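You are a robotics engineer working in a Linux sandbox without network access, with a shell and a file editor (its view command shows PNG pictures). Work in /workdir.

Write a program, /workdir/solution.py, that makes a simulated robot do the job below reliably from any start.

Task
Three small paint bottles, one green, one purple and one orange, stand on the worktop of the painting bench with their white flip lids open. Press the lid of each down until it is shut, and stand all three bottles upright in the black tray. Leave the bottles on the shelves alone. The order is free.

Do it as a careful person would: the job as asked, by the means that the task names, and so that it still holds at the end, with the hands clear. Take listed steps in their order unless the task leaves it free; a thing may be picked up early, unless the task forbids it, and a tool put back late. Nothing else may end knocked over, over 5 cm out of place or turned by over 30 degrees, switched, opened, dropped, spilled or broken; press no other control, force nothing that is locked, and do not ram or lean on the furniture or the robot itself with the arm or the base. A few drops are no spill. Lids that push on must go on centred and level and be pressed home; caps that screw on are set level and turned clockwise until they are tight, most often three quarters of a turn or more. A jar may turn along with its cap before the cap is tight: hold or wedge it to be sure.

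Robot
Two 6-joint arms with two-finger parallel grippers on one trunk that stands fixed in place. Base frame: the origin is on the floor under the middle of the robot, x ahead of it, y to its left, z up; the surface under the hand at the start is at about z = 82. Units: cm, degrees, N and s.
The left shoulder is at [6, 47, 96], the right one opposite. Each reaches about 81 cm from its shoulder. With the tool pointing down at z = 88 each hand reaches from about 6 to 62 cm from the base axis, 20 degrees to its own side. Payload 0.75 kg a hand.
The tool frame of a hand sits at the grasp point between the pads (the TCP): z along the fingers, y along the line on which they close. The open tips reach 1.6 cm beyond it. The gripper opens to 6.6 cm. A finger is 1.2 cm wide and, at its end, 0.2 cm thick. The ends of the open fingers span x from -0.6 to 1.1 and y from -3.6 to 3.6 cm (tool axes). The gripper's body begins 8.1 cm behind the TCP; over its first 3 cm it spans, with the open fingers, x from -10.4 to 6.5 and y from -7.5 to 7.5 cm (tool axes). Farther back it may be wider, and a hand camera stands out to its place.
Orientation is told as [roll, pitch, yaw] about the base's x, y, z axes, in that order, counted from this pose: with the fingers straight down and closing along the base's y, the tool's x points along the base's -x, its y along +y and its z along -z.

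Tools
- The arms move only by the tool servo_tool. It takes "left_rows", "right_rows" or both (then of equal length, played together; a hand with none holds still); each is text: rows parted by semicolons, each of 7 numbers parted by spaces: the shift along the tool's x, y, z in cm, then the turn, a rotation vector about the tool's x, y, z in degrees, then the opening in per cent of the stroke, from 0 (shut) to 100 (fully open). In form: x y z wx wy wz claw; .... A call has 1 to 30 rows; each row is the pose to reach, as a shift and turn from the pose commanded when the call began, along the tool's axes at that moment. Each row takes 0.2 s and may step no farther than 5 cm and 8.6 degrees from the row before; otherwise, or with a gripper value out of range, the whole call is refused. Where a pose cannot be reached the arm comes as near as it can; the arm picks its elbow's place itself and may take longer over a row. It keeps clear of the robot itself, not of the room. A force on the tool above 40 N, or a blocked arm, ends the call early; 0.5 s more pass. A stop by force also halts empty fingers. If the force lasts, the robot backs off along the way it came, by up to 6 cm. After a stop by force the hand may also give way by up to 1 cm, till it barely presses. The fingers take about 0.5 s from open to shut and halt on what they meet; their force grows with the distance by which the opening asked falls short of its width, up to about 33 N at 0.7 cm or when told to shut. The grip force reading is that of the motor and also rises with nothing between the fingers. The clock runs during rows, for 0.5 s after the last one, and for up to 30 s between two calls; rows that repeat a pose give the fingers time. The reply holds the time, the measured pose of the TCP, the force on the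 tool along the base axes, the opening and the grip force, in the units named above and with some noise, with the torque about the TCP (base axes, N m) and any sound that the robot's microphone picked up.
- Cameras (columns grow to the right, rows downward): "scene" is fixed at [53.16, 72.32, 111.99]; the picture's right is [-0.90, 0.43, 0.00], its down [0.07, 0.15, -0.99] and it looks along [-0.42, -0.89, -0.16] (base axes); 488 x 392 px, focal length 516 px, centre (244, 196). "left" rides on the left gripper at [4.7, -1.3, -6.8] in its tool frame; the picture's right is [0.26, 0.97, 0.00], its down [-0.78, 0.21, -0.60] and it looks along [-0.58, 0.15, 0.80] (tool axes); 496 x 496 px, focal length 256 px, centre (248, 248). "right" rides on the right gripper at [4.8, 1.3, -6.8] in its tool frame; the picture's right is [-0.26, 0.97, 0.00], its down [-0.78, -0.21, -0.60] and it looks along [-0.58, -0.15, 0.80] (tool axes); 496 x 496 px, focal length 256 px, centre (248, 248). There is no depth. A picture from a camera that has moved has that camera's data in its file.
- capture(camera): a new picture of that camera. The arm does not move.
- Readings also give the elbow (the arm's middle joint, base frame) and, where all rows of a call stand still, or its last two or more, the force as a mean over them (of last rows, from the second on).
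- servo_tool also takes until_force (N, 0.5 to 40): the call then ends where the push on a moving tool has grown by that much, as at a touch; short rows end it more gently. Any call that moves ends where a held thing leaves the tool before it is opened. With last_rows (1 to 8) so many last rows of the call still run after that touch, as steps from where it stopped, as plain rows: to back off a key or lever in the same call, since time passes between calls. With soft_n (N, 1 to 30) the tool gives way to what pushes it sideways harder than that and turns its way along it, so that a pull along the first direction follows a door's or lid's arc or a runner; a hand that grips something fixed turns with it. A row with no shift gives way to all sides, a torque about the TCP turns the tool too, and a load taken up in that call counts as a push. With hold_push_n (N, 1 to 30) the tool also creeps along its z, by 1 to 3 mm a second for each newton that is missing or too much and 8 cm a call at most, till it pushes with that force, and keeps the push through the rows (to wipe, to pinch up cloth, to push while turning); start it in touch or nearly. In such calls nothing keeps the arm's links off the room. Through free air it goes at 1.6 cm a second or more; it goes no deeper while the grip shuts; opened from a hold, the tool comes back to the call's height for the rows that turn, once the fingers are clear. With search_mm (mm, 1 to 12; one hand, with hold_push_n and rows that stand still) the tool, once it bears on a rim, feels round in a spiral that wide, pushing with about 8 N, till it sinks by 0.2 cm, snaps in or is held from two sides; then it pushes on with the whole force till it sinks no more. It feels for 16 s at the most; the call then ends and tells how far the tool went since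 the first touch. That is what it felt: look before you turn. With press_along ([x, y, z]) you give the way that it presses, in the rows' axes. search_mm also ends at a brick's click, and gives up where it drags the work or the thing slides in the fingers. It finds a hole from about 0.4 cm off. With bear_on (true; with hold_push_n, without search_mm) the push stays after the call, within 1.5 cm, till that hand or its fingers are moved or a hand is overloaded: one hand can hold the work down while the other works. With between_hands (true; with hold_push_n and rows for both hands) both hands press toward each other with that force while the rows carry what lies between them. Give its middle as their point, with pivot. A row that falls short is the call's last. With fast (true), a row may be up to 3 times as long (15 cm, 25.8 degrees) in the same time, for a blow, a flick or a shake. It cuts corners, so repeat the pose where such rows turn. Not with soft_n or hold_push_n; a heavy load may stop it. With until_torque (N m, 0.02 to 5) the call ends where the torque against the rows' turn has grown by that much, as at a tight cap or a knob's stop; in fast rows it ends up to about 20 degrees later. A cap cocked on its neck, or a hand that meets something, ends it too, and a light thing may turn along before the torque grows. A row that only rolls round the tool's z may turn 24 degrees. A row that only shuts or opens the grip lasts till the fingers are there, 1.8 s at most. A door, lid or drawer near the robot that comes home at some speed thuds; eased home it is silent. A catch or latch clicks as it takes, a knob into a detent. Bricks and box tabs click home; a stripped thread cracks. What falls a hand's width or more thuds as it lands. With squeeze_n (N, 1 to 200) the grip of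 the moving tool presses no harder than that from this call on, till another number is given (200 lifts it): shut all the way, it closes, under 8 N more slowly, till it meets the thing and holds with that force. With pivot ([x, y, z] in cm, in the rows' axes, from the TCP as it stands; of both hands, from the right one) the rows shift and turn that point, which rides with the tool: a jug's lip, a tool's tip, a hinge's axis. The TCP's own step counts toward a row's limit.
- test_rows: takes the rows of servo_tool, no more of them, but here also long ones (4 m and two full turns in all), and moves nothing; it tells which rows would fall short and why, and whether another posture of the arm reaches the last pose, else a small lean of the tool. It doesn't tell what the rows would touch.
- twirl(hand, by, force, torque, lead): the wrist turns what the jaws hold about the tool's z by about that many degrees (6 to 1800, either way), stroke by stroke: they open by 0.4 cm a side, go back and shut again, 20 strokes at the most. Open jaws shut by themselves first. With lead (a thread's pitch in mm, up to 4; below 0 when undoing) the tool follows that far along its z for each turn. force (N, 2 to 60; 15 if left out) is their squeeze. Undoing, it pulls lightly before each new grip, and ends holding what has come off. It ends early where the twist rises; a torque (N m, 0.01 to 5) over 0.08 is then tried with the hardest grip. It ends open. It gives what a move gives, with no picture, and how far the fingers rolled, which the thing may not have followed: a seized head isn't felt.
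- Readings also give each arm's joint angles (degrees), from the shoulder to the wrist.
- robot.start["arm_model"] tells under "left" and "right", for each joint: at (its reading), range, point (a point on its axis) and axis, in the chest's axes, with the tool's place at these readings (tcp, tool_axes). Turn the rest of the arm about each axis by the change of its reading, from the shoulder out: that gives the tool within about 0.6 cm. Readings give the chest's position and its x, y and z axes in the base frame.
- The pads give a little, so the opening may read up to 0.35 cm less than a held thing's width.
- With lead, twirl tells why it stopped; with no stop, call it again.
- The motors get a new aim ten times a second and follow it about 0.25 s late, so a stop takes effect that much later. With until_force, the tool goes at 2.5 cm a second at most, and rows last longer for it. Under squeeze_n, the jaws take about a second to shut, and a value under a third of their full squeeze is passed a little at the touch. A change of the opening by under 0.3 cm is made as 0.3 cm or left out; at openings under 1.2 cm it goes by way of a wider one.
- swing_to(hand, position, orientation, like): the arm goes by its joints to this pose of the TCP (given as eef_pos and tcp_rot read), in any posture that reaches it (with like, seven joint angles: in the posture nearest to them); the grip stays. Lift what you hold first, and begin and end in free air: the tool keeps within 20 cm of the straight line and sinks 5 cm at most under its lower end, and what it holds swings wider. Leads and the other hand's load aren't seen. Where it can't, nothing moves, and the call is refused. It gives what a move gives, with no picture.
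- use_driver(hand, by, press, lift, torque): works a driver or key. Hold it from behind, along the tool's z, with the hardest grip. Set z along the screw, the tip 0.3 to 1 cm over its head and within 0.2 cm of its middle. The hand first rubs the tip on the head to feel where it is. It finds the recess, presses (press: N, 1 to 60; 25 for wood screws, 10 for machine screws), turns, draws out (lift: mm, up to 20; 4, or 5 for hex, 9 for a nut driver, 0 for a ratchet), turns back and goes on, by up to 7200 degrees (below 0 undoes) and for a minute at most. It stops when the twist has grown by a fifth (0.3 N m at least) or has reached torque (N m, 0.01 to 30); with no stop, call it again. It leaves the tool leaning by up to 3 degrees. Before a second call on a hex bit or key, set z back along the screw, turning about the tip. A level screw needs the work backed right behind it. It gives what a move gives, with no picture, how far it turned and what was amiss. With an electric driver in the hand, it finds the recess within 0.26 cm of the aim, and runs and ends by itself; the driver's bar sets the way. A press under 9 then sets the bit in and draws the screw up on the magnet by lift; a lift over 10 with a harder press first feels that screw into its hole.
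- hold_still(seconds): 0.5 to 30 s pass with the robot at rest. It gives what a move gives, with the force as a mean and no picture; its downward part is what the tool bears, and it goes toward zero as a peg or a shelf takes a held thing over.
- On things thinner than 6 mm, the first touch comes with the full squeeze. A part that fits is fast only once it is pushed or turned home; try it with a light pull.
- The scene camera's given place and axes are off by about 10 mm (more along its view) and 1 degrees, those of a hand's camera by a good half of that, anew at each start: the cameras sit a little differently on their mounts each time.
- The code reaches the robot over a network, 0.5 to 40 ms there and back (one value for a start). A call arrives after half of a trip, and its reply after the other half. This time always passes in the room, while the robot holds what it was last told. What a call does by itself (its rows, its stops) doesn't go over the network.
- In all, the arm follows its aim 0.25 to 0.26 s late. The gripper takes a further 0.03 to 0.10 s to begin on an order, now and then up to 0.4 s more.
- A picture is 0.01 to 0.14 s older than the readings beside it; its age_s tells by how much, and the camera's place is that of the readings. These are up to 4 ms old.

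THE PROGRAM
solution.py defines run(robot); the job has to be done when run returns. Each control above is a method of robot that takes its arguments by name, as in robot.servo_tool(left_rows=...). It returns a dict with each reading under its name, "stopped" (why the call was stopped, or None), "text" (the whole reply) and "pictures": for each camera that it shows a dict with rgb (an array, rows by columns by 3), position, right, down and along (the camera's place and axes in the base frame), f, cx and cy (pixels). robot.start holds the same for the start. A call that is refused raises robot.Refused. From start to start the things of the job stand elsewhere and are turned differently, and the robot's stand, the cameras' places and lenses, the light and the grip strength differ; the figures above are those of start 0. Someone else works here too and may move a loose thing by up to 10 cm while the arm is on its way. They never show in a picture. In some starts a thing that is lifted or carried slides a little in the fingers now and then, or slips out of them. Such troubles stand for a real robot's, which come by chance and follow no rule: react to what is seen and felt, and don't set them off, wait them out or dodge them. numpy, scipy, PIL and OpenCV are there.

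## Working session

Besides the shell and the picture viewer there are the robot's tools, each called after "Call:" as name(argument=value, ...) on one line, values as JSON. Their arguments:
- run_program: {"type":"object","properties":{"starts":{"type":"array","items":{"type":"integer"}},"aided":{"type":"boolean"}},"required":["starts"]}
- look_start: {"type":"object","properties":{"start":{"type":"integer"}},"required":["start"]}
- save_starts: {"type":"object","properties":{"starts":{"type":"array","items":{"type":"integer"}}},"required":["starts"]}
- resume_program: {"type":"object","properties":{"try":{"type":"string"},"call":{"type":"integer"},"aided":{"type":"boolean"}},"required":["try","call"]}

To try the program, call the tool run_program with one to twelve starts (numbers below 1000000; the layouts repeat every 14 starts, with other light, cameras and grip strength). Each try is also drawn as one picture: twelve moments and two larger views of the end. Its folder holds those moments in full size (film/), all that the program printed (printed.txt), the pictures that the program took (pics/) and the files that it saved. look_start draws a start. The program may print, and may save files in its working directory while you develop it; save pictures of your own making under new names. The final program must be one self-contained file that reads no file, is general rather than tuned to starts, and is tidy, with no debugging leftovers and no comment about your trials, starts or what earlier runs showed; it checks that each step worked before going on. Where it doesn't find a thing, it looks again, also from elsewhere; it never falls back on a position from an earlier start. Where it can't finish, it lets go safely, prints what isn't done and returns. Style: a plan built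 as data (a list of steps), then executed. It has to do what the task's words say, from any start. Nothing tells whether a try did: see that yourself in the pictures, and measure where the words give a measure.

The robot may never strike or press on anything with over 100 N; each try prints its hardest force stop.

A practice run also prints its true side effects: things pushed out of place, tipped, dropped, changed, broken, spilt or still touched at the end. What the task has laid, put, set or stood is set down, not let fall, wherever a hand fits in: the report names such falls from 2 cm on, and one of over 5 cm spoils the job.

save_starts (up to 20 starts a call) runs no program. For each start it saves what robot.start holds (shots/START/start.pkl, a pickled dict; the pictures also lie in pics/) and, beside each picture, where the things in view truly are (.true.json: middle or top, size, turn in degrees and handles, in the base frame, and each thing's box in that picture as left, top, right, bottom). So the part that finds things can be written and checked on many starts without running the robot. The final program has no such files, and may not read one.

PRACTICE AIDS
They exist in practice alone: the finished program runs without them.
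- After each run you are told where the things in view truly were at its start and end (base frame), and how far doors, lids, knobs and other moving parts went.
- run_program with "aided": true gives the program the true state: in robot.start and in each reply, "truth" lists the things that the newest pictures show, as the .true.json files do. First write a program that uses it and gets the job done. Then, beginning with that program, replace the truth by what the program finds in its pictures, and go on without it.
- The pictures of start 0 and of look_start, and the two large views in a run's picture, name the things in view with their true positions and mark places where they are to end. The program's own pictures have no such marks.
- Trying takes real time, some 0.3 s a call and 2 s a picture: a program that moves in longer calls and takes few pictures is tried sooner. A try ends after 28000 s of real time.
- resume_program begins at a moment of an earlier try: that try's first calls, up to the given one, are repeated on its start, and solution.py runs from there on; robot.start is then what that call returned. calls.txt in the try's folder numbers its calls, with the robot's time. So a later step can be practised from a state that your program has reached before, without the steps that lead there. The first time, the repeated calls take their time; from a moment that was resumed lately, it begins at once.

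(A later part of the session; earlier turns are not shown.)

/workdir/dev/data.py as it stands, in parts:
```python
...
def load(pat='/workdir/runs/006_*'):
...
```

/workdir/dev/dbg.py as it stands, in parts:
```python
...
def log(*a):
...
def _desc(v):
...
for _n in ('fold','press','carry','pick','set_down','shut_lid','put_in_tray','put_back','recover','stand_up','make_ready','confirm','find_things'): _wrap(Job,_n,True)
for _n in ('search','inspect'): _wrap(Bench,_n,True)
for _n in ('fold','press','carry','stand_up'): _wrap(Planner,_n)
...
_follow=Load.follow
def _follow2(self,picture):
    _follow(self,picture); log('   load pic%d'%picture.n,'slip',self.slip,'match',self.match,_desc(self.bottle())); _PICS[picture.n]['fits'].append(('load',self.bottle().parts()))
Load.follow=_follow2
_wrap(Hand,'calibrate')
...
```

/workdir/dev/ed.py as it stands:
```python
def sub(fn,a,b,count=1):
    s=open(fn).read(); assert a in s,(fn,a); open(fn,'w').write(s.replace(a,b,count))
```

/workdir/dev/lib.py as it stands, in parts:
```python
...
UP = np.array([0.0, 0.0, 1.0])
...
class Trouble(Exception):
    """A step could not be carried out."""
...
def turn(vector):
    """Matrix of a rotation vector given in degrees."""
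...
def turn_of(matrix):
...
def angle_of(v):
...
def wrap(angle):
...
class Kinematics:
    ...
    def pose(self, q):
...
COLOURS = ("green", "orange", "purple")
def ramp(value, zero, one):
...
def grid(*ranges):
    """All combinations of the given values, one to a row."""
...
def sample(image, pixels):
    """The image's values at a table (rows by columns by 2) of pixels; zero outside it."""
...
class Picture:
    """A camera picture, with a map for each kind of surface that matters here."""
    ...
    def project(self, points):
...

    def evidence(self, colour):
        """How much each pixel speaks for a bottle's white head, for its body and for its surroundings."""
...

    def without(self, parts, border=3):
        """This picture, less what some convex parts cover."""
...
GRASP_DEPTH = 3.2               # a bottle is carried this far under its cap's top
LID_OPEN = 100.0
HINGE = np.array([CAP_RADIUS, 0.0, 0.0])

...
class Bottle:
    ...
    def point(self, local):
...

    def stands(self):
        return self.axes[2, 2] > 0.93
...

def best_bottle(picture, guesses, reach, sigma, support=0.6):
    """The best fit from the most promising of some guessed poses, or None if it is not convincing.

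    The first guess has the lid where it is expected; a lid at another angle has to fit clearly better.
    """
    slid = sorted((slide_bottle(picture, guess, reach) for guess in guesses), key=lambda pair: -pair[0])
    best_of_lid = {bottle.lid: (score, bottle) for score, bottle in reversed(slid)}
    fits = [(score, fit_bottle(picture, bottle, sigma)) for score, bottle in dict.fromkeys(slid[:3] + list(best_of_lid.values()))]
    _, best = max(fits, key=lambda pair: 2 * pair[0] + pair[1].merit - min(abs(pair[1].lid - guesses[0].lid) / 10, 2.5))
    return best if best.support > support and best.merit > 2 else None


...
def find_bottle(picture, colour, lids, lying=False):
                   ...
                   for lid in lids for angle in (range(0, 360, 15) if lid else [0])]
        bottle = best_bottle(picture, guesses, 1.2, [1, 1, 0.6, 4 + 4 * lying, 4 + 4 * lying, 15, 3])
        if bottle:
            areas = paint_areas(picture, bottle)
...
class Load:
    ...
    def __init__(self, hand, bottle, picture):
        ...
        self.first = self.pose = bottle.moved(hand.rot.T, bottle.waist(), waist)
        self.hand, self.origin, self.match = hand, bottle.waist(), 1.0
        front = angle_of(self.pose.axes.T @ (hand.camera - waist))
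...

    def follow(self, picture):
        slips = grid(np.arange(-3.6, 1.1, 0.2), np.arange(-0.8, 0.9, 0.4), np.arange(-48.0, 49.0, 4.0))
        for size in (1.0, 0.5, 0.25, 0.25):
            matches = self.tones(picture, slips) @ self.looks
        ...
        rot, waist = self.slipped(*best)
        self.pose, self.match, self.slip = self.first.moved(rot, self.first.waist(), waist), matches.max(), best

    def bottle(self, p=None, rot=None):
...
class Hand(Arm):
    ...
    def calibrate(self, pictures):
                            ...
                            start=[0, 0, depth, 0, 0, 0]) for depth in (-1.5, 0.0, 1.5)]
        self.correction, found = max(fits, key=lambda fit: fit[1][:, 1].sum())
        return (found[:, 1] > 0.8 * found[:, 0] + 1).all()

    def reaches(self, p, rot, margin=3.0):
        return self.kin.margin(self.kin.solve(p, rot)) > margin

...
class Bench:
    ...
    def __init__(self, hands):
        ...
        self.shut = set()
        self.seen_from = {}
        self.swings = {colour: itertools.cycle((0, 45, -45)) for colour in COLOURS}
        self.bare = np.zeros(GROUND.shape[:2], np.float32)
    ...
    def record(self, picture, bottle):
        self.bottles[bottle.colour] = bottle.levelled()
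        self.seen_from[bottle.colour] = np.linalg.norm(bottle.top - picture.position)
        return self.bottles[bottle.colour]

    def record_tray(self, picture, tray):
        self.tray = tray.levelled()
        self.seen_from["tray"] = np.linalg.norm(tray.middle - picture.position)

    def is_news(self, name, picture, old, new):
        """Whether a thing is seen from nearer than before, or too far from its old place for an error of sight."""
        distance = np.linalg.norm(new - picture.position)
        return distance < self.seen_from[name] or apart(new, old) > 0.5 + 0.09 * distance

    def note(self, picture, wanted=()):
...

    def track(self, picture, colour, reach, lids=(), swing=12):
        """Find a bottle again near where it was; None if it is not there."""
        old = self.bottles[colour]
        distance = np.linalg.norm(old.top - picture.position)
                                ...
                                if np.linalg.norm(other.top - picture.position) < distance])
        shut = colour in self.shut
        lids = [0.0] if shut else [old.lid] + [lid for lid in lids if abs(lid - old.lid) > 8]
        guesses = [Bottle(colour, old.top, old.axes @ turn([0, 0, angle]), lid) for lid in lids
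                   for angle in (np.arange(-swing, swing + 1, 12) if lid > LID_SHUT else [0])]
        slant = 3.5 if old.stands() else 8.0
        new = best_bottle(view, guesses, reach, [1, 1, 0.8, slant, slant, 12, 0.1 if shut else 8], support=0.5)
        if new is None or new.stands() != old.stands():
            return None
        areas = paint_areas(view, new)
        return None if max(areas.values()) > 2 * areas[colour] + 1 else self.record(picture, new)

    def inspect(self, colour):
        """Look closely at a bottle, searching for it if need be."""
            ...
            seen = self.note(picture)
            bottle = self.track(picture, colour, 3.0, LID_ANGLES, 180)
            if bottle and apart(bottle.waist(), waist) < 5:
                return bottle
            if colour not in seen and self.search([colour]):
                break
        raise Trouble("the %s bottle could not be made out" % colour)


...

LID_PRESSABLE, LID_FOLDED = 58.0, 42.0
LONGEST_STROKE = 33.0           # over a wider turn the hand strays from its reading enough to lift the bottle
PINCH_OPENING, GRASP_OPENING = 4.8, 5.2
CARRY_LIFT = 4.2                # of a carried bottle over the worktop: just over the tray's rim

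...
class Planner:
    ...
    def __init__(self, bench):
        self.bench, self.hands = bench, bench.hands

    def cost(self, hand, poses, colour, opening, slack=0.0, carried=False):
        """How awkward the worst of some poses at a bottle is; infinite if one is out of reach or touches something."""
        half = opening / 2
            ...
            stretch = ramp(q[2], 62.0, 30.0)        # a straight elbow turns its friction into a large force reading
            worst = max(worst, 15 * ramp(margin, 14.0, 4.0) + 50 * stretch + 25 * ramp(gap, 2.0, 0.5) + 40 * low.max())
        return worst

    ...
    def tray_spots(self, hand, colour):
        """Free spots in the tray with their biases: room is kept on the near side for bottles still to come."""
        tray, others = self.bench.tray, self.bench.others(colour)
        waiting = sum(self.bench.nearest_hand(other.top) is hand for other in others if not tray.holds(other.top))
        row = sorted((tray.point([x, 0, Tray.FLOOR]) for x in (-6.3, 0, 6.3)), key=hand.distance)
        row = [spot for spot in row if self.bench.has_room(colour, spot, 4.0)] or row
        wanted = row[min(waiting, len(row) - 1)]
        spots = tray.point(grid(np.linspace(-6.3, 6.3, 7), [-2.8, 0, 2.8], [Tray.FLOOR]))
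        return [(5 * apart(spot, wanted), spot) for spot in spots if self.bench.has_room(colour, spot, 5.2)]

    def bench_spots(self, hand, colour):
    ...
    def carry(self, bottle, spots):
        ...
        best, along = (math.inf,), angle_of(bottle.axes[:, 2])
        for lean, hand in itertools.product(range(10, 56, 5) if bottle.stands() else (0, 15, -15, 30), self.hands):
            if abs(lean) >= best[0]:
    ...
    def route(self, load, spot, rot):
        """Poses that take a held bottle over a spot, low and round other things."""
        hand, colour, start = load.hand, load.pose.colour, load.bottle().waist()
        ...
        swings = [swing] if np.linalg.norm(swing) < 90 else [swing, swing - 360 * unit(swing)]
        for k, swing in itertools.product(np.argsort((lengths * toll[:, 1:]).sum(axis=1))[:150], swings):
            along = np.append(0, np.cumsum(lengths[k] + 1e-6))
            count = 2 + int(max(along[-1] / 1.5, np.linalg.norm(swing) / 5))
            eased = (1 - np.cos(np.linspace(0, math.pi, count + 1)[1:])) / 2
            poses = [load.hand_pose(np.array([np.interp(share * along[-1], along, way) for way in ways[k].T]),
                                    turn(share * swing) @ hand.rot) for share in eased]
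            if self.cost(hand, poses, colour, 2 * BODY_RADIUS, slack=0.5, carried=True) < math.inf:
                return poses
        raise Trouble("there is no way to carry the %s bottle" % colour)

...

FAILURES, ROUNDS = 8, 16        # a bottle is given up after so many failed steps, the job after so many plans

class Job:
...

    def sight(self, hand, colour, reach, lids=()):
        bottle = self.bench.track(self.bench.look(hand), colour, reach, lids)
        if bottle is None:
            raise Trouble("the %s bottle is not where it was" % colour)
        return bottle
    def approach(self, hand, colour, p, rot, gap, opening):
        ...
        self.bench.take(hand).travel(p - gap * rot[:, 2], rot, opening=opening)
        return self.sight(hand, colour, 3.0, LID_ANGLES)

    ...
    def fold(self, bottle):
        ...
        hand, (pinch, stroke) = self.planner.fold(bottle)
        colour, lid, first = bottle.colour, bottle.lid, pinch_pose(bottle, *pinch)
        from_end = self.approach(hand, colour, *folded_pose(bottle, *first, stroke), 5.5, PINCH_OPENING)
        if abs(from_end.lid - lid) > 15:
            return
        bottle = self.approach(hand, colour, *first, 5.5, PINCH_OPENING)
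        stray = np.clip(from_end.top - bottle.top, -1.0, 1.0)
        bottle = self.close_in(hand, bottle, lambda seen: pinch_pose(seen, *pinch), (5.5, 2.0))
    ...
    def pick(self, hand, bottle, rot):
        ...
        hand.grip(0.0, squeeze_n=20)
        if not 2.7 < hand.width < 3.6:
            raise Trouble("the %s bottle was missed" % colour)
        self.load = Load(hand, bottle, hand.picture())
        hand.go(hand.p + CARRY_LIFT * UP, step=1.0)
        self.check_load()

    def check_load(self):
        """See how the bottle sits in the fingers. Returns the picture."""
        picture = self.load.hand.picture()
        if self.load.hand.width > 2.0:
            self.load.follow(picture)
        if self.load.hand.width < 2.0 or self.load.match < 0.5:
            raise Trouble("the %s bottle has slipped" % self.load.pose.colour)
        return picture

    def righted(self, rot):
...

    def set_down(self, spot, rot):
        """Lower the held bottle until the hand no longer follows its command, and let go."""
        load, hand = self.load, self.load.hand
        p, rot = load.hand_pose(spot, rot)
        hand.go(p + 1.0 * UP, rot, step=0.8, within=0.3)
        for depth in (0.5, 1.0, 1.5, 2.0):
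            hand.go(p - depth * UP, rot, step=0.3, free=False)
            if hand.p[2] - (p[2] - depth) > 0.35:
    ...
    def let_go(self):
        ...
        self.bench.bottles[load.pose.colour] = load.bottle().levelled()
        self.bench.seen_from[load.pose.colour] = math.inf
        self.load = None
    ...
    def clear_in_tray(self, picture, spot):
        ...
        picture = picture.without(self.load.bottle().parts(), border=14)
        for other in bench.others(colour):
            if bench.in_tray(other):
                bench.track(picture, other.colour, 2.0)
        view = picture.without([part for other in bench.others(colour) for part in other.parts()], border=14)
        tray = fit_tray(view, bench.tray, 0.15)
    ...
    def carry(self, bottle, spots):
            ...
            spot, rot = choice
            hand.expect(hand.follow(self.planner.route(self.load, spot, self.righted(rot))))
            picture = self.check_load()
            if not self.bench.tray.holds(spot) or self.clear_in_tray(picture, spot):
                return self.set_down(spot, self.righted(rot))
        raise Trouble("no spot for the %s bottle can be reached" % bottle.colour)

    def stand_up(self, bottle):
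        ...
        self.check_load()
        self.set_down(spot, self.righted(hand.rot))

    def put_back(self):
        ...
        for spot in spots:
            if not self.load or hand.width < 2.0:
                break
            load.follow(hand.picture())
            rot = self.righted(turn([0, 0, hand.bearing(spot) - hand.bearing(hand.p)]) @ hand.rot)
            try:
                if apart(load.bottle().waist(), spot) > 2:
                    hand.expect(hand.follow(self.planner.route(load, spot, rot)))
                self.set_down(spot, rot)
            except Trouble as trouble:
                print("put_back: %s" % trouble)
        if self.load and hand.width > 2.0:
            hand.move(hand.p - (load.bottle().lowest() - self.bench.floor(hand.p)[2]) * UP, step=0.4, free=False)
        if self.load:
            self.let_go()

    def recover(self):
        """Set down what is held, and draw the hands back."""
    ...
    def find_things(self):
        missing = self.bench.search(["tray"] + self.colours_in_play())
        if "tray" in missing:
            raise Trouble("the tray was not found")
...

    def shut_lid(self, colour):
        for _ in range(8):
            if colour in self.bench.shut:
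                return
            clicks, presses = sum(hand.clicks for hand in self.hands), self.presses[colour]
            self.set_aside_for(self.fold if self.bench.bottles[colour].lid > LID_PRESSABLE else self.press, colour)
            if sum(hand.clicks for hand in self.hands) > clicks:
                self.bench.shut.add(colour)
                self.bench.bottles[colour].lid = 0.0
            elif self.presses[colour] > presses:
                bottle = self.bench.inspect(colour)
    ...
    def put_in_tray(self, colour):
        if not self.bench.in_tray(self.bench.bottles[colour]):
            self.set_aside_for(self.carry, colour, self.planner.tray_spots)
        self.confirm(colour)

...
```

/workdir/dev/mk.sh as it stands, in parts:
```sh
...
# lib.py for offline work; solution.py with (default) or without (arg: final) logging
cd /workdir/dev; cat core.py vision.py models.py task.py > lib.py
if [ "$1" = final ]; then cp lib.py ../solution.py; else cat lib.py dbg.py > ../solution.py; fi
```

```bash
cd /workdir/dev; cp task.py old/task_013.py; cp models.py old/models_013.py; python - <<'E'
from ed import sub
sub('vision.py','''    def evidence(self, colour):''','''    def doubt(self, point):
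        """By how much a place seen in this picture may be off: the farther and flatter the view, the more."""
        ray = point - self.position
        return 0.3 + 0.055 * (ray @ ray) / max(-ray[2], 0.3 * np.linalg.norm(ray))

    def evidence(self, colour):''')
sub('models.py','''def best_bottle(picture, guesses, reach, sigma, support=0.6):
    """The best fit from the most promising of some guessed poses, or None if it is not convincing.

    The first guess has the lid where it is expected; a lid at another angle has to fit clearly better.
    """
    slid = sorted((slide_bottle(picture, guess, reach) for guess in guesses), key=lambda pair: -pair[0])
    best_of_lid = {bottle.lid: (score, bottle) for score, bottle in reversed(slid)}
    fits = [(score, fit_bottle(picture, bottle, sigma)) for score, bottle in dict.fromkeys(slid[:3] + list(best_of_lid.values()))]
    _, best = max(fits, key=lambda pair: 2 * pair[0] + pair[1].merit - min(abs(pair[1].lid - guesses[0].lid) / 10, 2.5))
    return best if best.support > support and best.merit > 2 else None
''','''def dull_lid(picture, bottle):
    """How much darker than the cap the lid looks, from 0 to 1: a grey thing behind the bottle is no lid."""
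    cap, _, lid = bottle.parts()
    points = np.array([0.8 * part + 0.2 * part.mean(axis=0) for part in (cap, lid)])
    cap_light, lid_light = np.percentile(sample(picture.rgb, picture.project(points))[..., 1], 80, axis=1)
    return ramp(lid_light / (cap_light + 1), 0.8, 0.65)


def best_bottle(picture, guesses, reach, sigma, surprise, support=0.6):
    """The best fit from the first and the most promising of some guessed poses, or None if it is not convincing.

    'surprise' tells how far a pose is from what was expected; such a pose has to fit clearly better.
    """
    slid = [slide_bottle(picture, guess, reach) for guess in guesses]
    slid = [(score - 6 * dull_lid(picture, bottle), bottle) for score, bottle in slid]
    ranked = sorted(slid, key=lambda pair: -pair[0])
    best_of_lid = {bottle.lid: (score, bottle) for score, bottle in reversed(ranked)}
    chosen = dict.fromkeys([slid[0], *ranked[:3], *best_of_lid.values()])
    fits = [(score, fit_bottle(picture, bottle, sigma)) for score, bottle in chosen]
    _, best = max(fits, key=lambda pair: 2 * pair[0] + pair[1].merit - min(surprise(pair[1]), 2.5))
    return best if best.support > support and best.merit > 2 else None
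''')
sub('models.py','''        bottle = best_bottle(picture, guesses, 1.2, [1, 1, 0.6, 4 + 4 * lying, 4 + 4 * lying, 15, 3])
''','''        sigma = [1, 1, 0.6, 4 + 4 * lying, 4 + 4 * lying, 15, 3]
        bottle = best_bottle(picture, guesses, 1.2, sigma, lambda fit: abs(fit.lid - lids[0]) / 10)
''')
sub('models.py','''    def stands(self):''','''    def lid_change(self, other):
        """About how many degrees this bottle's lid stands otherwise than another's, opened or turned."""
        a, b = (bottle.on_lid([0, 0, 0.4]) - bottle.top for bottle in (self, other))
        return math.degrees(np.linalg.norm(a - b) / CAP_RADIUS)

    def stands(self):''')
sub('task.py','''    def track(self, picture, colour, reach, lids=(), swing=12):
        """Find a bottle again near where it was; None if it is not there."""
''','''    def track(self, picture, colour, reach, afresh=False):
        """Find a bottle again near where it was; None if it is not there. 'afresh', its lid may stand anyhow."""
''')
sub('task.py','''        shut = colour in self.shut
        lids = [0.0] if shut else [old.lid] + [lid for lid in lids if abs(lid - old.lid) > 8]
        guesses = [Bottle(colour, old.top, old.axes @ turn([0, 0, angle]), lid) for lid in lids
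                   for angle in (np.arange(-swing, swing + 1, 12) if lid > LID_SHUT else [0])]
        slant = 3.5 if old.stands() else 8.0
        new = best_bottle(view, guesses, reach, [1, 1, 0.8, slant, slant, 12, 0.1 if shut else 8], support=0.5)
''','''        slant = 3.5 if old.stands() else 8.0
        guesses, sigma = [old], [1, 1, 0.8, slant, slant, 3, 0.1 if colour in self.shut else 3]
        if afresh and colour not in self.shut:
            guesses += [Bottle(colour, old.top, old.axes @ turn([0, 0, angle]), lid)
                        for lid in LID_ANGLES for angle in (range(0, 360, 12) if lid else [0])]
            sigma[5:] = 12, 8
        new = best_bottle(view, guesses, reach, sigma, lambda fit: fit.lid_change(old) / 10, support=0.5)
''')
E
./mk.sh; cat > t20.py <<'E'
from lib import *
import pickle,sys,time
from multiprocessing import Pool
S=pickle.load(open('/tmp/set.pkl','rb'))
def one(k):
    s=S[k]; e=s['e']; P=Picture(e['pic'],e['corr']).without(finger_parts(e['p'],e['rot'],e['width'],back=7.5)); out=[]
    rng=np.random.default_rng(k)
    for h,lid in ((s['h']+rng.normal()*4,s['lid']+rng.normal()*4),(s['h']+rng.uniform(60,300),100 if s['lid']<80 else 40)):
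        B=Bench([]); B.bottles[s['colour']]=Bottle(s['colour'],s['top']+[*rng.normal(size=2)*.7,0],turn([0,0,h]),lid)
        B.record=lambda p,b:b.levelled()
        b=B.track(P,s['colour'],3.0,True); T=Bottle('x',s['top'],turn([0,0,s['h']]),s['lid'])
        out.append((None,0,0) if b is None else (round(b.lid_change(T)),round(b.lid-s['lid']),round(wrap(angle_of(b.axes[:,0])-s['h']))))
    return out
if __name__=='__main__':
    t=time.time(); cv2.setNumThreads(1)
    R=Pool(2).map(one,range(len(S))); print(time.time()-t)
    for j in (0,1):
        bad=[(S[k]['run'],S[k]['n'],S[k]['lid'],r[j]) for k,r in enumerate(R) if r[j][0] is None or r[j][0]>15]
        print(len(bad),'bad of',len(R),'median',np.median([r[j][0] for r in R if r[j][0] is not None])); print(*bad[:28],sep='\n')
E
OMP_NUM_THREADS=1 python t20.py
```

```text
228.08553981781006
4 bad of 341 median 3.0
('010_start1', 23, 23.3, (19, -13, -129))
('010_start12', 45, -0.0, (55, 54, 100))
('010_start3', 46, -0.0, (19, 19, -113))
('013_start105', 53, -0.0, (57, 56, -114))
29 bad of 341 median 3.0
('010_start1', 23, 23.3, (23, -21, 137))
('010_start1', 29, -0.0, (27, 26, 2))
('010_start11', 17, -0.0, (45, 44, -111))
('010_start11', 29, -0.0, (43, 42, -113))
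('010_start12', 45, -0.0, (55, 55, 99))
('010_start13', 21, -0.0, (44, 43, -119))
('010_start13', 23, 100.0, (36, 7, 23))
('010_start13', 25, 78.2, (24, 1, -22))
('010_start3', 44, 24.1, (17, 5, 70))
('010_start3', 46, -0.0, (19, 19, -113))
('010_start3', 67, -0.0, (62, 62, 147))
('010_start3', 82, -0.0, (16, 16, 125))
('010_start9', 12, 17.8, (22, -22, -127))
('010_start9', 36, 20.3, (17, 3, -102))
('012_start11', 7, 100.0, (126, -33, 134))
('012_start11', 9, 100.0, (181, 24, 145))
('012_start111', 7, 100.0, (22, 21, -3))
('012_start111', 8, 100.0, (None, 0, 0))
('012_start111', 11, 75.5, (23, 22, 0))
('013_start103', 13, 30.2, (35, 15, 87))
('013_start103', 48, -0.0, (43, 42, 124))
('013_start104', 25, 107.0, (None, 0, 0))
('013_start104', 57, 40.2, (17, -16, -8))
('013_start105', 22, 100.0, (23, 20, 6))
('013_start105', 53, -0.0, (56, 56, -115))
('013_start106', 28, 47.7, (21, -20, -8))
('013_start106', 59, -0.0, (44, 43, -7))
('013_start106', 91, -0.0, (25, 24, -57))
```

```bash
cd /workdir/dev; grep -h 'calibrate' ../runs/*/log.txt | awk '{print $3,$5}' | sort | uniq -c; python - <<'E'
from ed import sub
T='task.py'
sub(T,'''        self.correction, found = max(fits, key=lambda fit: fit[1][:, 1].sum())
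        return (found[:, 1] > 0.8 * found[:, 0] + 1).all()
''','''        correction, found = max(fits, key=lambda fit: fit[1][:, 1].sum())
        if (found[:, 1] > 0.8 * found[:, 0] + 1).all():
            self.correction = correction
        return self.correction.any()
''')
sub(T,'''        self.seen_from = {}
''','''        self.doubts = dict.fromkeys(("tray",) + COLOURS, math.inf)
''')
sub(T,'''        self.seen_from[bottle.colour] = np.linalg.norm(bottle.top - picture.position)
''','''        self.doubts[bottle.colour] = picture.doubt(bottle.top)
''')
sub(T,'''        self.seen_from["tray"] = np.linalg.norm(tray.middle - picture.position)
''','''        self.doubts["tray"] = picture.doubt(tray.middle)
''')
sub(T,'''        """Whether a thing is seen from nearer than before, or too far from its old place for an error of sight."""
        distance = np.linalg.norm(new - picture.position)
        return distance < self.seen_from[name] or apart(new, old) > 0.5 + 0.09 * distance
''','''        """Whether a thing is seen better than before, or too far from its old place for an error of sight."""
        doubt = picture.doubt(new)
        return doubt < self.doubts[name] or apart(new, old) > doubt + self.doubts[name]
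''')
sub(T,'''            bottle = self.track(picture, colour, 3.0, LID_ANGLES, 180)
''','''            bottle = self.track(picture, colour, 3.0, afresh=True)
''')
sub(T,'''            if colour not in seen and self.search([colour]):
                break
        raise Trouble("the %s bottle could not be made out" % colour)
''','''            if colour not in seen:
                self.doubts[colour] = math.inf
                if self.search([colour]):
                    break
        raise Trouble("the %s bottle could not be made out" % colour)

    def inspect_tray(self, colour):
        """Look closely at the tray and the bottles in it, from the side on which a bottle waits."""
        for swing in (0, 40, -40):
            middle = self.tray.middle
            hand = self.take(self.nearest_hand(0.65 * middle + 0.35 * self.bottles[colour].top))
            hand.view(middle + 2 * UP, 27.0, 25.0, swing)
            picture = self.look(hand)
            self.doubts["tray"] = math.inf
            if "tray" not in self.note(picture):
                if self.search(["tray"]):
                    raise Trouble("the tray was not found")
            elif apart(self.tray.middle, middle) < 5:
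                return self.track_in_tray(picture, colour)

    def track_in_tray(self, picture, colour):
        for other in self.others(colour):
            if self.in_tray(other):
                self.track(picture, other.colour, 2.5)
''')
sub(T,'''CARRY_LIFT = 4.2 ''','''CARRY_LIFT = 4.3 ''')
sub(T,'''        self.bench, self.hands = bench, bench.hands

''','''        self.bench, self.hands = bench, bench.hands
        self.shunned = []           # poses in which something went wrong

''')
sub(T,'''            worst = max(worst, 15 * ramp(margin, 14.0, 4.0) + 50 * stretch + 25 * ramp(gap, 2.0, 0.5) + 40 * low.max())
''','''            again = sum(ramp(np.trace(rot.T @ old_rot), 2.7, 2.95) for old, old_rot in self.shunned if apart(p, old) < 5)
            worst = max(worst, 15 * ramp(margin, 14.0, 4.0) + 50 * stretch + 25 * ramp(gap, 2.0, 0.5)
                        + 40 * low.max() + 25 * again)
''')
sub(T,'''        """Free spots in the tray with their biases: room is kept on the near side for bottles still to come."""
        tray, others = self.bench.tray, self.bench.others(colour)
        waiting = sum(self.bench.nearest_hand(other.top) is hand for other in others if not tray.holds(other.top))
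        row = sorted((tray.point([x, 0, Tray.FLOOR]) for x in (-6.3, 0, 6.3)), key=hand.distance)
        row = [spot for spot in row if self.bench.has_room(colour, spot, 4.0)] or row
        wanted = row[min(waiting, len(row) - 1)]
        spots = tray.point(grid(np.linspace(-6.3, 6.3, 7), [-2.8, 0, 2.8], [Tray.FLOOR]))
        return [(5 * apart(spot, wanted), spot) for spot in spots if self.bench.has_room(colour, spot, 5.2)]
''','''        """Free spots in the tray with their biases: room is kept for bottles still to come, near to their hands."""
        def crowding(gaps):
            return 30 * ramp(gaps, 8.0, 5.2) + 1000 * (gaps < 5.2)

        tray, others = self.bench.tray, self.bench.others(colour)
        local = grid(np.linspace(-6.6, 6.6, 7), [-2.8, 0, 2.8], [Tray.FLOOR])
        spots, waiting = tray.point(local), [other for other in others if not tray.holds(other.top)]
        own = np.abs(local[:, 1]) + sum(crowding(apart(spots[:, None], other.spheres()).min(axis=1)) for other in others)
        ways = grid(*[np.arange(len(spots))] * (1 + len(waiting))).T
        totals = own[ways].sum(axis=0) + sum(crowding(apart(spots[a], spots[b])) for a, b in itertools.combinations(ways, 2))
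        for other, way in zip(waiting, ways[1:]):
            distances = self.bench.nearest_hand(other.top).distance(spots[way])
            totals += 0.5 * distances + 4 * np.maximum(distances - 54, 0)
        biases = totals.reshape(len(spots), -1).min(axis=1)
        return [(bias - biases.min(), spot) for bias, spot, first in zip(biases, spots, own) if first < 1000]
''')
sub(T,"range(10, 56, 5) if bottle.stands()","range(10, 41, 5) if bottle.stands()")
sub(T,'''        """Poses that take a held bottle over a spot, low and round other things."""''','''        """The stages, each a list of places and turns, that take a held bottle over a spot, low and round other things."""''')
sub(T,'''        for k, swing in itertools.product(np.argsort((lengths * toll[:, 1:]).sum(axis=1))[:150], swings):
            along = np.append(0, np.cumsum(lengths[k] + 1e-6))
            count = 2 + int(max(along[-1] / 1.5, np.linalg.norm(swing) / 5))
            eased = (1 - np.cos(np.linspace(0, math.pi, count + 1)[1:])) / 2
            poses = [load.hand_pose(np.array([np.interp(share * along[-1], along, way) for way in ways[k].T]),
                                    turn(share * swing) @ hand.rot) for share in eased]
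            if self.cost(hand, poses, colour, 2 * BODY_RADIUS, slack=0.5, carried=True) < math.inf:
                return poses
''','''        eased = (1 - np.cos(np.linspace(0, math.pi, 11)[1:])) / 2
        for k, swing in itertools.product(np.argsort((lengths * toll[:, 1:]).sum(axis=1))[:150], swings):
            along = np.append(0, np.cumsum(lengths[k] + 1e-6))
            count = 1 + int(max(along[-1] / 14, np.linalg.norm(swing) / 50))
            stages = [[(np.array([np.interp(share * along[-1], along, way) for way in ways[k].T]),
                        turn(share * swing) @ hand.rot) for share in (stage + eased) / count] for stage in range(count)]
            poses = (load.hand_pose(*step) for stage in stages for step in stage)
            if self.cost(hand, poses, colour, 2 * BODY_RADIUS, slack=0.5, carried=True) < math.inf:
                return stages
''')
sub(T,"FAILURES, ROUNDS = 8, 16  ","FAILURES, ROUNDS = 10, 24 ")
sub(T,'''    def sight(self, hand, colour, reach, lids=()):
        bottle = self.bench.track(self.bench.look(hand), colour, reach, lids)
        if bottle is None:
''','''    def sight(self, hand, colour, reach, afresh=False):
        bottle = self.bench.track(self.bench.look(hand), colour, reach, afresh)
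        if bottle is None:
            self.bench.doubts[colour] = math.inf
''')
sub(T,"        return self.sight(hand, colour, 3.0, LID_ANGLES)","        return self.sight(hand, colour, 3.0, afresh=True)")
sub(T,'''        colour, lid, first = bottle.colour, bottle.lid, pinch_pose(bottle, *pinch)
        from_end = self.approach(hand, colour, *folded_pose(bottle, *first, stroke), 5.5, PINCH_OPENING)
        if abs(from_end.lid - lid) > 15:
            return
        bottle = self.approach(hand, colour, *first, 5.5, PINCH_OPENING)
''','''        colour, first = bottle.colour, pinch_pose(bottle, *pinch)
        from_end = self.approach(hand, colour, *folded_pose(bottle, *first, stroke), 5.5, PINCH_OPENING)
        if from_end.lid_change(bottle) > LID_SURPRISE:
            return
        bottle = self.approach(hand, colour, *pinch_pose(from_end, *pinch), 5.5, PINCH_OPENING)
        if bottle.lid_change(from_end) > LID_SURPRISE:
            return
''')
sub(T,'''LID_PRESSABLE, LID_FOLDED = 58.0, 42.0
''','''LID_PRESSABLE, LID_FOLDED = 58.0, 42.0
LID_SURPRISE = 20.0             # a lid seen this far from where it was expected calls for a new plan
''')
sub(T,'''        hand.go(hand.p + CARRY_LIFT * UP, step=1.0)
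        self.check_load()
''','''        hand.go(hand.p + CARRY_LIFT * UP, step=1.0)
        self.check_load()
        if hand.width < BODY_GRIP:
            raise Trouble("the %s bottle has slid down to its cap" % colour)
''')
sub(T,"if not 2.7 < hand.width < 3.6:","if not BODY_GRIP < hand.width < 3.6:")
sub(T,'''        if self.load.hand.width > 2.0:
            self.load.follow(picture)
        if self.load.hand.width < 2.0 or self.load.match < 0.5:
            raise Trouble("the %s bottle has slipped" % self.load.pose.colour)
        return picture
''','''        if not self.load.is_held() or self.load.follow(picture) < 0.45:
            raise Trouble("the %s bottle has slipped" % self.load.pose.colour)
        return picture
''')
sub(T,'''    def set_down(self, spot, rot):
        """Lower the held bottle until the hand no longer follows its command, and let go."""
        load, hand = self.load, self.load.hand
        p, rot = load.hand_pose(spot, rot)
        hand.go(p + 1.0 * UP, rot, step=0.8, within=0.3)
        for depth in (0.5, 1.0, 1.5, 2.0):
''','''    def bring(self, spot, rot, check):
        """Take the held bottle over a spot, with a check after each stage. Returns what the last check gave."""
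        load, hand = self.load, self.load.hand
        for stage in self.planner.route(load, spot, rot):
            hand.expect(hand.follow([load.hand_pose(*step) for step in stage]))
            result = check()
        return result

    def set_down(self, spot):
        """Right the held bottle, lower it until the hand no longer follows its command, and let go."""
        load, hand = self.load, self.load.hand
        p, rot = load.hand_pose(spot, self.righted(hand.rot))
        hand.go(p + 1.0 * UP, rot, step=0.8, within=0.3)
        for depth in np.arange(0.5, 3.1, 0.5):
''')
sub(T,"self.bench.seen_from[load.pose.colour] = math.inf","self.bench.doubts[load.pose.colour] = math.inf")
sub(T,'''        for other in bench.others(colour):
            if bench.in_tray(other):
                bench.track(picture, other.colour, 2.0)
''','''        bench.track_in_tray(picture, colour)
''')
sub(T,'''            hand.expect(hand.follow(self.planner.route(self.load, spot, self.righted(rot))))
            picture = self.check_load()
            if not self.bench.tray.holds(spot) or self.clear_in_tray(picture, spot):
                return self.set_down(spot, self.righted(rot))
''','''            picture = self.bring(spot, self.righted(rot), self.check_load)
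            if not self.bench.tray.holds(spot) or self.clear_in_tray(picture, spot):
                return self.set_down(spot)
''')
sub(T,"        self.set_down(spot, self.righted(hand.rot))","        self.set_down(spot)")
sub(T,'''            if not self.load or hand.width < 2.0:
                break
            load.follow(hand.picture())
            rot = self.righted(turn([0, 0, hand.bearing(spot) - hand.bearing(hand.p)]) @ hand.rot)
            try:
                if apart(load.bottle().waist(), spot) > 2:
                    hand.expect(hand.follow(self.planner.route(load, spot, rot)))
                self.set_down(spot, rot)
            except Trouble as trouble:
                print("put_back: %s" % trouble)
        if self.load and hand.width > 2.0:
''','''            if not self.load or not load.is_held():
                break
            try:
                if apart(load.bottle().waist(), spot) > 2:
                    self.bring(spot, turn([0, 0, hand.bearing(spot) - hand.bearing(hand.p)]) @ hand.rot, lambda: None)
                if load.is_held():
                    load.follow(hand.picture())
                    self.set_down(spot)
            except Trouble as trouble:
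                print("put_back: %s" % trouble)
        if self.load and load.is_held():
''')
sub(T,'''        if self.load:
            self.put_back()
        for hand in self.hands:
''','''        self.planner.shunned += [(hand.p, hand.rot) for hand in self.hands]
        if self.load:
            self.put_back()
        for hand in self.hands:
''')
sub(T,'''        missing = self.bench.search(["tray"] + self.colours_in_play())
''','''        missing = self.bench.search(name for name in ["tray"] + self.colours_in_play() if self.bench.doubts[name] == math.inf)
''')
sub(T,'''    def shut_lid(self, colour):
        for _ in range(8):
            if colour in self.bench.shut:
                return
            clicks, presses = sum(hand.clicks for hand in self.hands), self.presses[colour]
''','''    def shut_lid(self, colour):
        tries = itertools.count()
        while colour not in self.bench.shut:
            if next(tries) == 10:
                raise Trouble("the %s bottle's lid is not shut" % colour)
            clicks, presses = sum(hand.clicks for hand in self.hands), self.presses[colour]
''')
sub(T,'''                    self.bench.shut.add(colour)
        raise Trouble("the %s bottle's lid is not shut" % colour)
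''','''                    self.bench.shut.add(colour)
''')
sub(T,'''        if not self.bench.in_tray(self.bench.bottles[colour]):
            self.set_aside_for''','''        if not self.bench.in_tray(self.bench.bottles[colour]):
            self.bench.inspect_tray(colour)
            self.set_aside_for''')
M='models.py'
sub(M,"self.hand, self.origin, self.match = hand, bottle.waist(), 1.0","self.hand, self.origin = hand, bottle.waist()")
sub(M,'''    def follow(self, picture):
        slips = grid(np.arange(-3.6, 1.1, 0.2), np.arange(-0.8, 0.9, 0.4), np.arange(-48.0, 49.0, 4.0))
''','''    def is_held(self):
        return self.hand.width > 2.0

    def follow(self, picture):
        """Find how the bottle sits in the fingers now. Returns how well that matches the picture, up to 1."""
        slides = np.arange(-3.0, 1.1, 0.2) if self.hand.width > BODY_GRIP else np.arange(-4.6, -2.5, 0.2)
        slips = grid(slides, np.arange(-0.8, 0.9, 0.4), np.arange(-48.0, 49.0, 4.0))
''')
sub(M,'''        self.pose, self.match, self.slip = self.first.moved(rot, self.first.waist(), waist), matches.max(), best
''','''        self.pose = self.first.moved(rot, self.first.waist(), waist)
        return matches.max()
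''')
sub(M,'''LID_OPEN = 100.0
''','''BODY_GRIP = 2.75                # fingers wider apart than this hold the body, not the cap
LID_OPEN = 100.0
''')
sub('dbg.py','''    _follow(self,picture); log('   load pic%d'%picture.n,'slip',self.slip,'match',self.match,_desc(self.bottle())); _PICS[picture.n]['fits'].append(('load',self.bottle().parts()))
''','''    m=_follow(self,picture); d=self.pose.axes.T@(self.pose.waist()-self.first.waist()); slip=np.array([d[2],np.hypot(*d[:2]),turn_of(self.pose.axes@self.first.axes.T)[1]])
    log('   load pic%d'%picture.n,'slip',slip,'match',m,_desc(self.bottle())); _PICS[picture.n]['fits'].append(('load',self.bottle().parts())); return m
''')
sub('dbg.py',"for _n in ('search','inspect')","for _n in ('search','inspect','inspect_tray')")
E
./mk.sh; cat > t11.py <<'E'
from lib import *
import pickle,time,sys
np.set_printoptions(suppress=True,linewidth=170,precision=1)
L=pickle.load(open('/workdir/dev/layouts.pkl','rb'))
class R: pass
def setup(n):
    r=R(); r.start=pickle.load(open('/workdir/shots/%d/start.pkl'%n,'rb'))
    J=Job(r); B=J.bench; B.free[:]=np.clip(49-GROUND[...,0],0,10)
    bs=[t for t in L[n] if 'bottle' in t[0] and t[1][2]<88]; tr=[t for t in L[n] if 'tray' in t[0]][0]
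    B.tray=Tray([*tr[1][:2],82],turn([0,0,tr[3]]))
    for c,t in zip(('green','purple','orange'),bs): B.bottles[c]=Bottle(c,[*t[1][:2],91.1],turn([0,0,t[3]+90]),100)
    return J,B,J.planner
def fake(h,b,rot):
    h.p,h.rot=grasp_pose(b,rot); ld=Load.__new__(Load); ld.hand=h; ld.pose=b.moved(h.rot.T,h.p,np.zeros(3)); h.p=h.p+4.2*UP; return ld
def carry(B,P,b,spots):
    t=time.time(); h,rot=P.carry(b,spots); t=time.time()-t; lean=round(math.degrees(math.acos(min(1,-rot[2,2])))); cost,(spot,rot2)=P.drop(h,b,rot,spots)
    try: n=len(P.route(fake(h,b,rot),spot,rot2))
    except Trouble: n='FAIL'
    b.top=spot+9.1*UP
    return ' %s%d %s d%.0f c%.0f n%s %.0fs|'%(h.side[0],lean,((spot-B.tray.middle)@B.tray.axes)[:2] if B.tray.holds(spot) else 'BENCH%s'%spot[:2],h.distance(spot),cost,n,t)
def job(B,P,lids=True):
    s=''
    for c in sorted(COLOURS,key=lambda c:apart(B.bottles[c].top,B.tray.middle)):
        b=B.bottles[c]
        while lids and b.lid>LID_PRESSABLE:
            h,(pinch,stroke)=P.fold(b); b.lid-=stroke
        if lids: P.press(b)
        b.lid=0
        try: s+=carry(B,P,b,P.tray_spots)
        except OutOfReach:
            s+=carry(B,P,b,P.bench_spots); s+=carry(B,P,b,P.tray_spots)
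    return s
if __name__=='__main__':
  for n in range(14):
    J,B,P=setup(n); print(n,B.tray.middle[:2],job(B,P))
E
python t11.py
```

```text
      2 left False
     33 left True
     33 right True
0 [37.9 -8.9]  l30 [-2.2  2.8] d64 c16 n2 1s| r10 [ 6.6 -0. ] d45 c3 n2 0s| l15 [-6.6 -2.8] d57 c4 n3 0s|
1 [35.3  0.4]  r10 [-6.6 -2.8] d52 c3 n1 0s| l10 [0.  2.8] d54 c3 n3 0s| l10 [ 6.6 -2.8] d51 c3 n3 0s|
2 [37.7 -4.1]  l25 [-0.  -2.8] d61 c5 n2 0s| l10 [6.6 2.8] d53 c3 n2 0s| r10 [-6.6  2.8] d47 c3 n3 0s|
3 [ 37.7 -12.5]  r40 [ 0.  -2.8] d48 c11 n2 1s| r10 [-6.6  2.8] d40 c3 n2 0s| l25 [6.6 2.8] d61 c5 n3 0s|
4 [ 35.8 -14.9]  r30 [-0.   2.8] d45 c8 n2 1s| l25 [-6.6 -2.8] d63 c11 n2 0s| r10 [ 6.6 -2.8] d37 c3 n3 0s|
5 [36.  -5.4]  r10 [-6.6 -2.8] d45 c3 n1 0s| l15 [-0.   2.8] d58 c9 n3 0s| l20 [ 6.6 -2.8] d60 c9 n3 0s|
6 [ 37.5 -12.1]  r10 [ 0.  -2.8] d49 c3 n2 0s| r10 [-6.6  2.8] d40 c3 n2 0s| l20 [6.6 2.8] d60 c5 n3 0s|
7 [31.5  0.5]  r10 [6.6 2.8] d47 c3 n2 0s| l10 [-6.6  2.8] d52 c3 n2 0s| l10 [-0.  -2.8] d51 c3 n3 0s|
8 [35.4 -3. ]  l15 [ 0.  -2.8] d57 c4 n2 0s| r10 [-6.6  2.8] d49 c3 n2 0s| l10 [6.6 2.8] d53 c3 n3 0s|
9 [35.9 -6.1]  l20 [ 2.2 -2.8] d60 c14 n3 1s| r10 [6.6 2.8] d45 c6 n2 0s| l10 [-6.6 -2.8] d55 c6 n2 0s|
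10 [38.2  1.1]  l10 [ 6.6 -2.8] d54 c6 n2 0s| r10 [-6.6 -2.8] d53 c3 n2 0s| l10 [0.  2.8] d54 c3 n3 0s|
11 [37.7 -1.7]  r10 [6.6 0. ] d50 c3 n1 0s| l10 [-6.6  2.8] d55 c8 n2 0s| l10 [-0.  -2.8] d56 c5 n2 0s|
12 [ 34.5 -10.1]  r10 [ 2.2 -0. ] d46 c3 n2 0s| l15 [-6.6 -2.8] d58 c4 n3 0s| l20 [-6.6  2.8] d57 c16 n2 0s|
13 [30.6 -5.8]  r10 [-6.6  0. ] d42 c3 n1 0s| l10 [2.2 2.8] d55 c5 n3 0s| l10 [ 6.6 -2.8] d54 c10 n3 0s|
```

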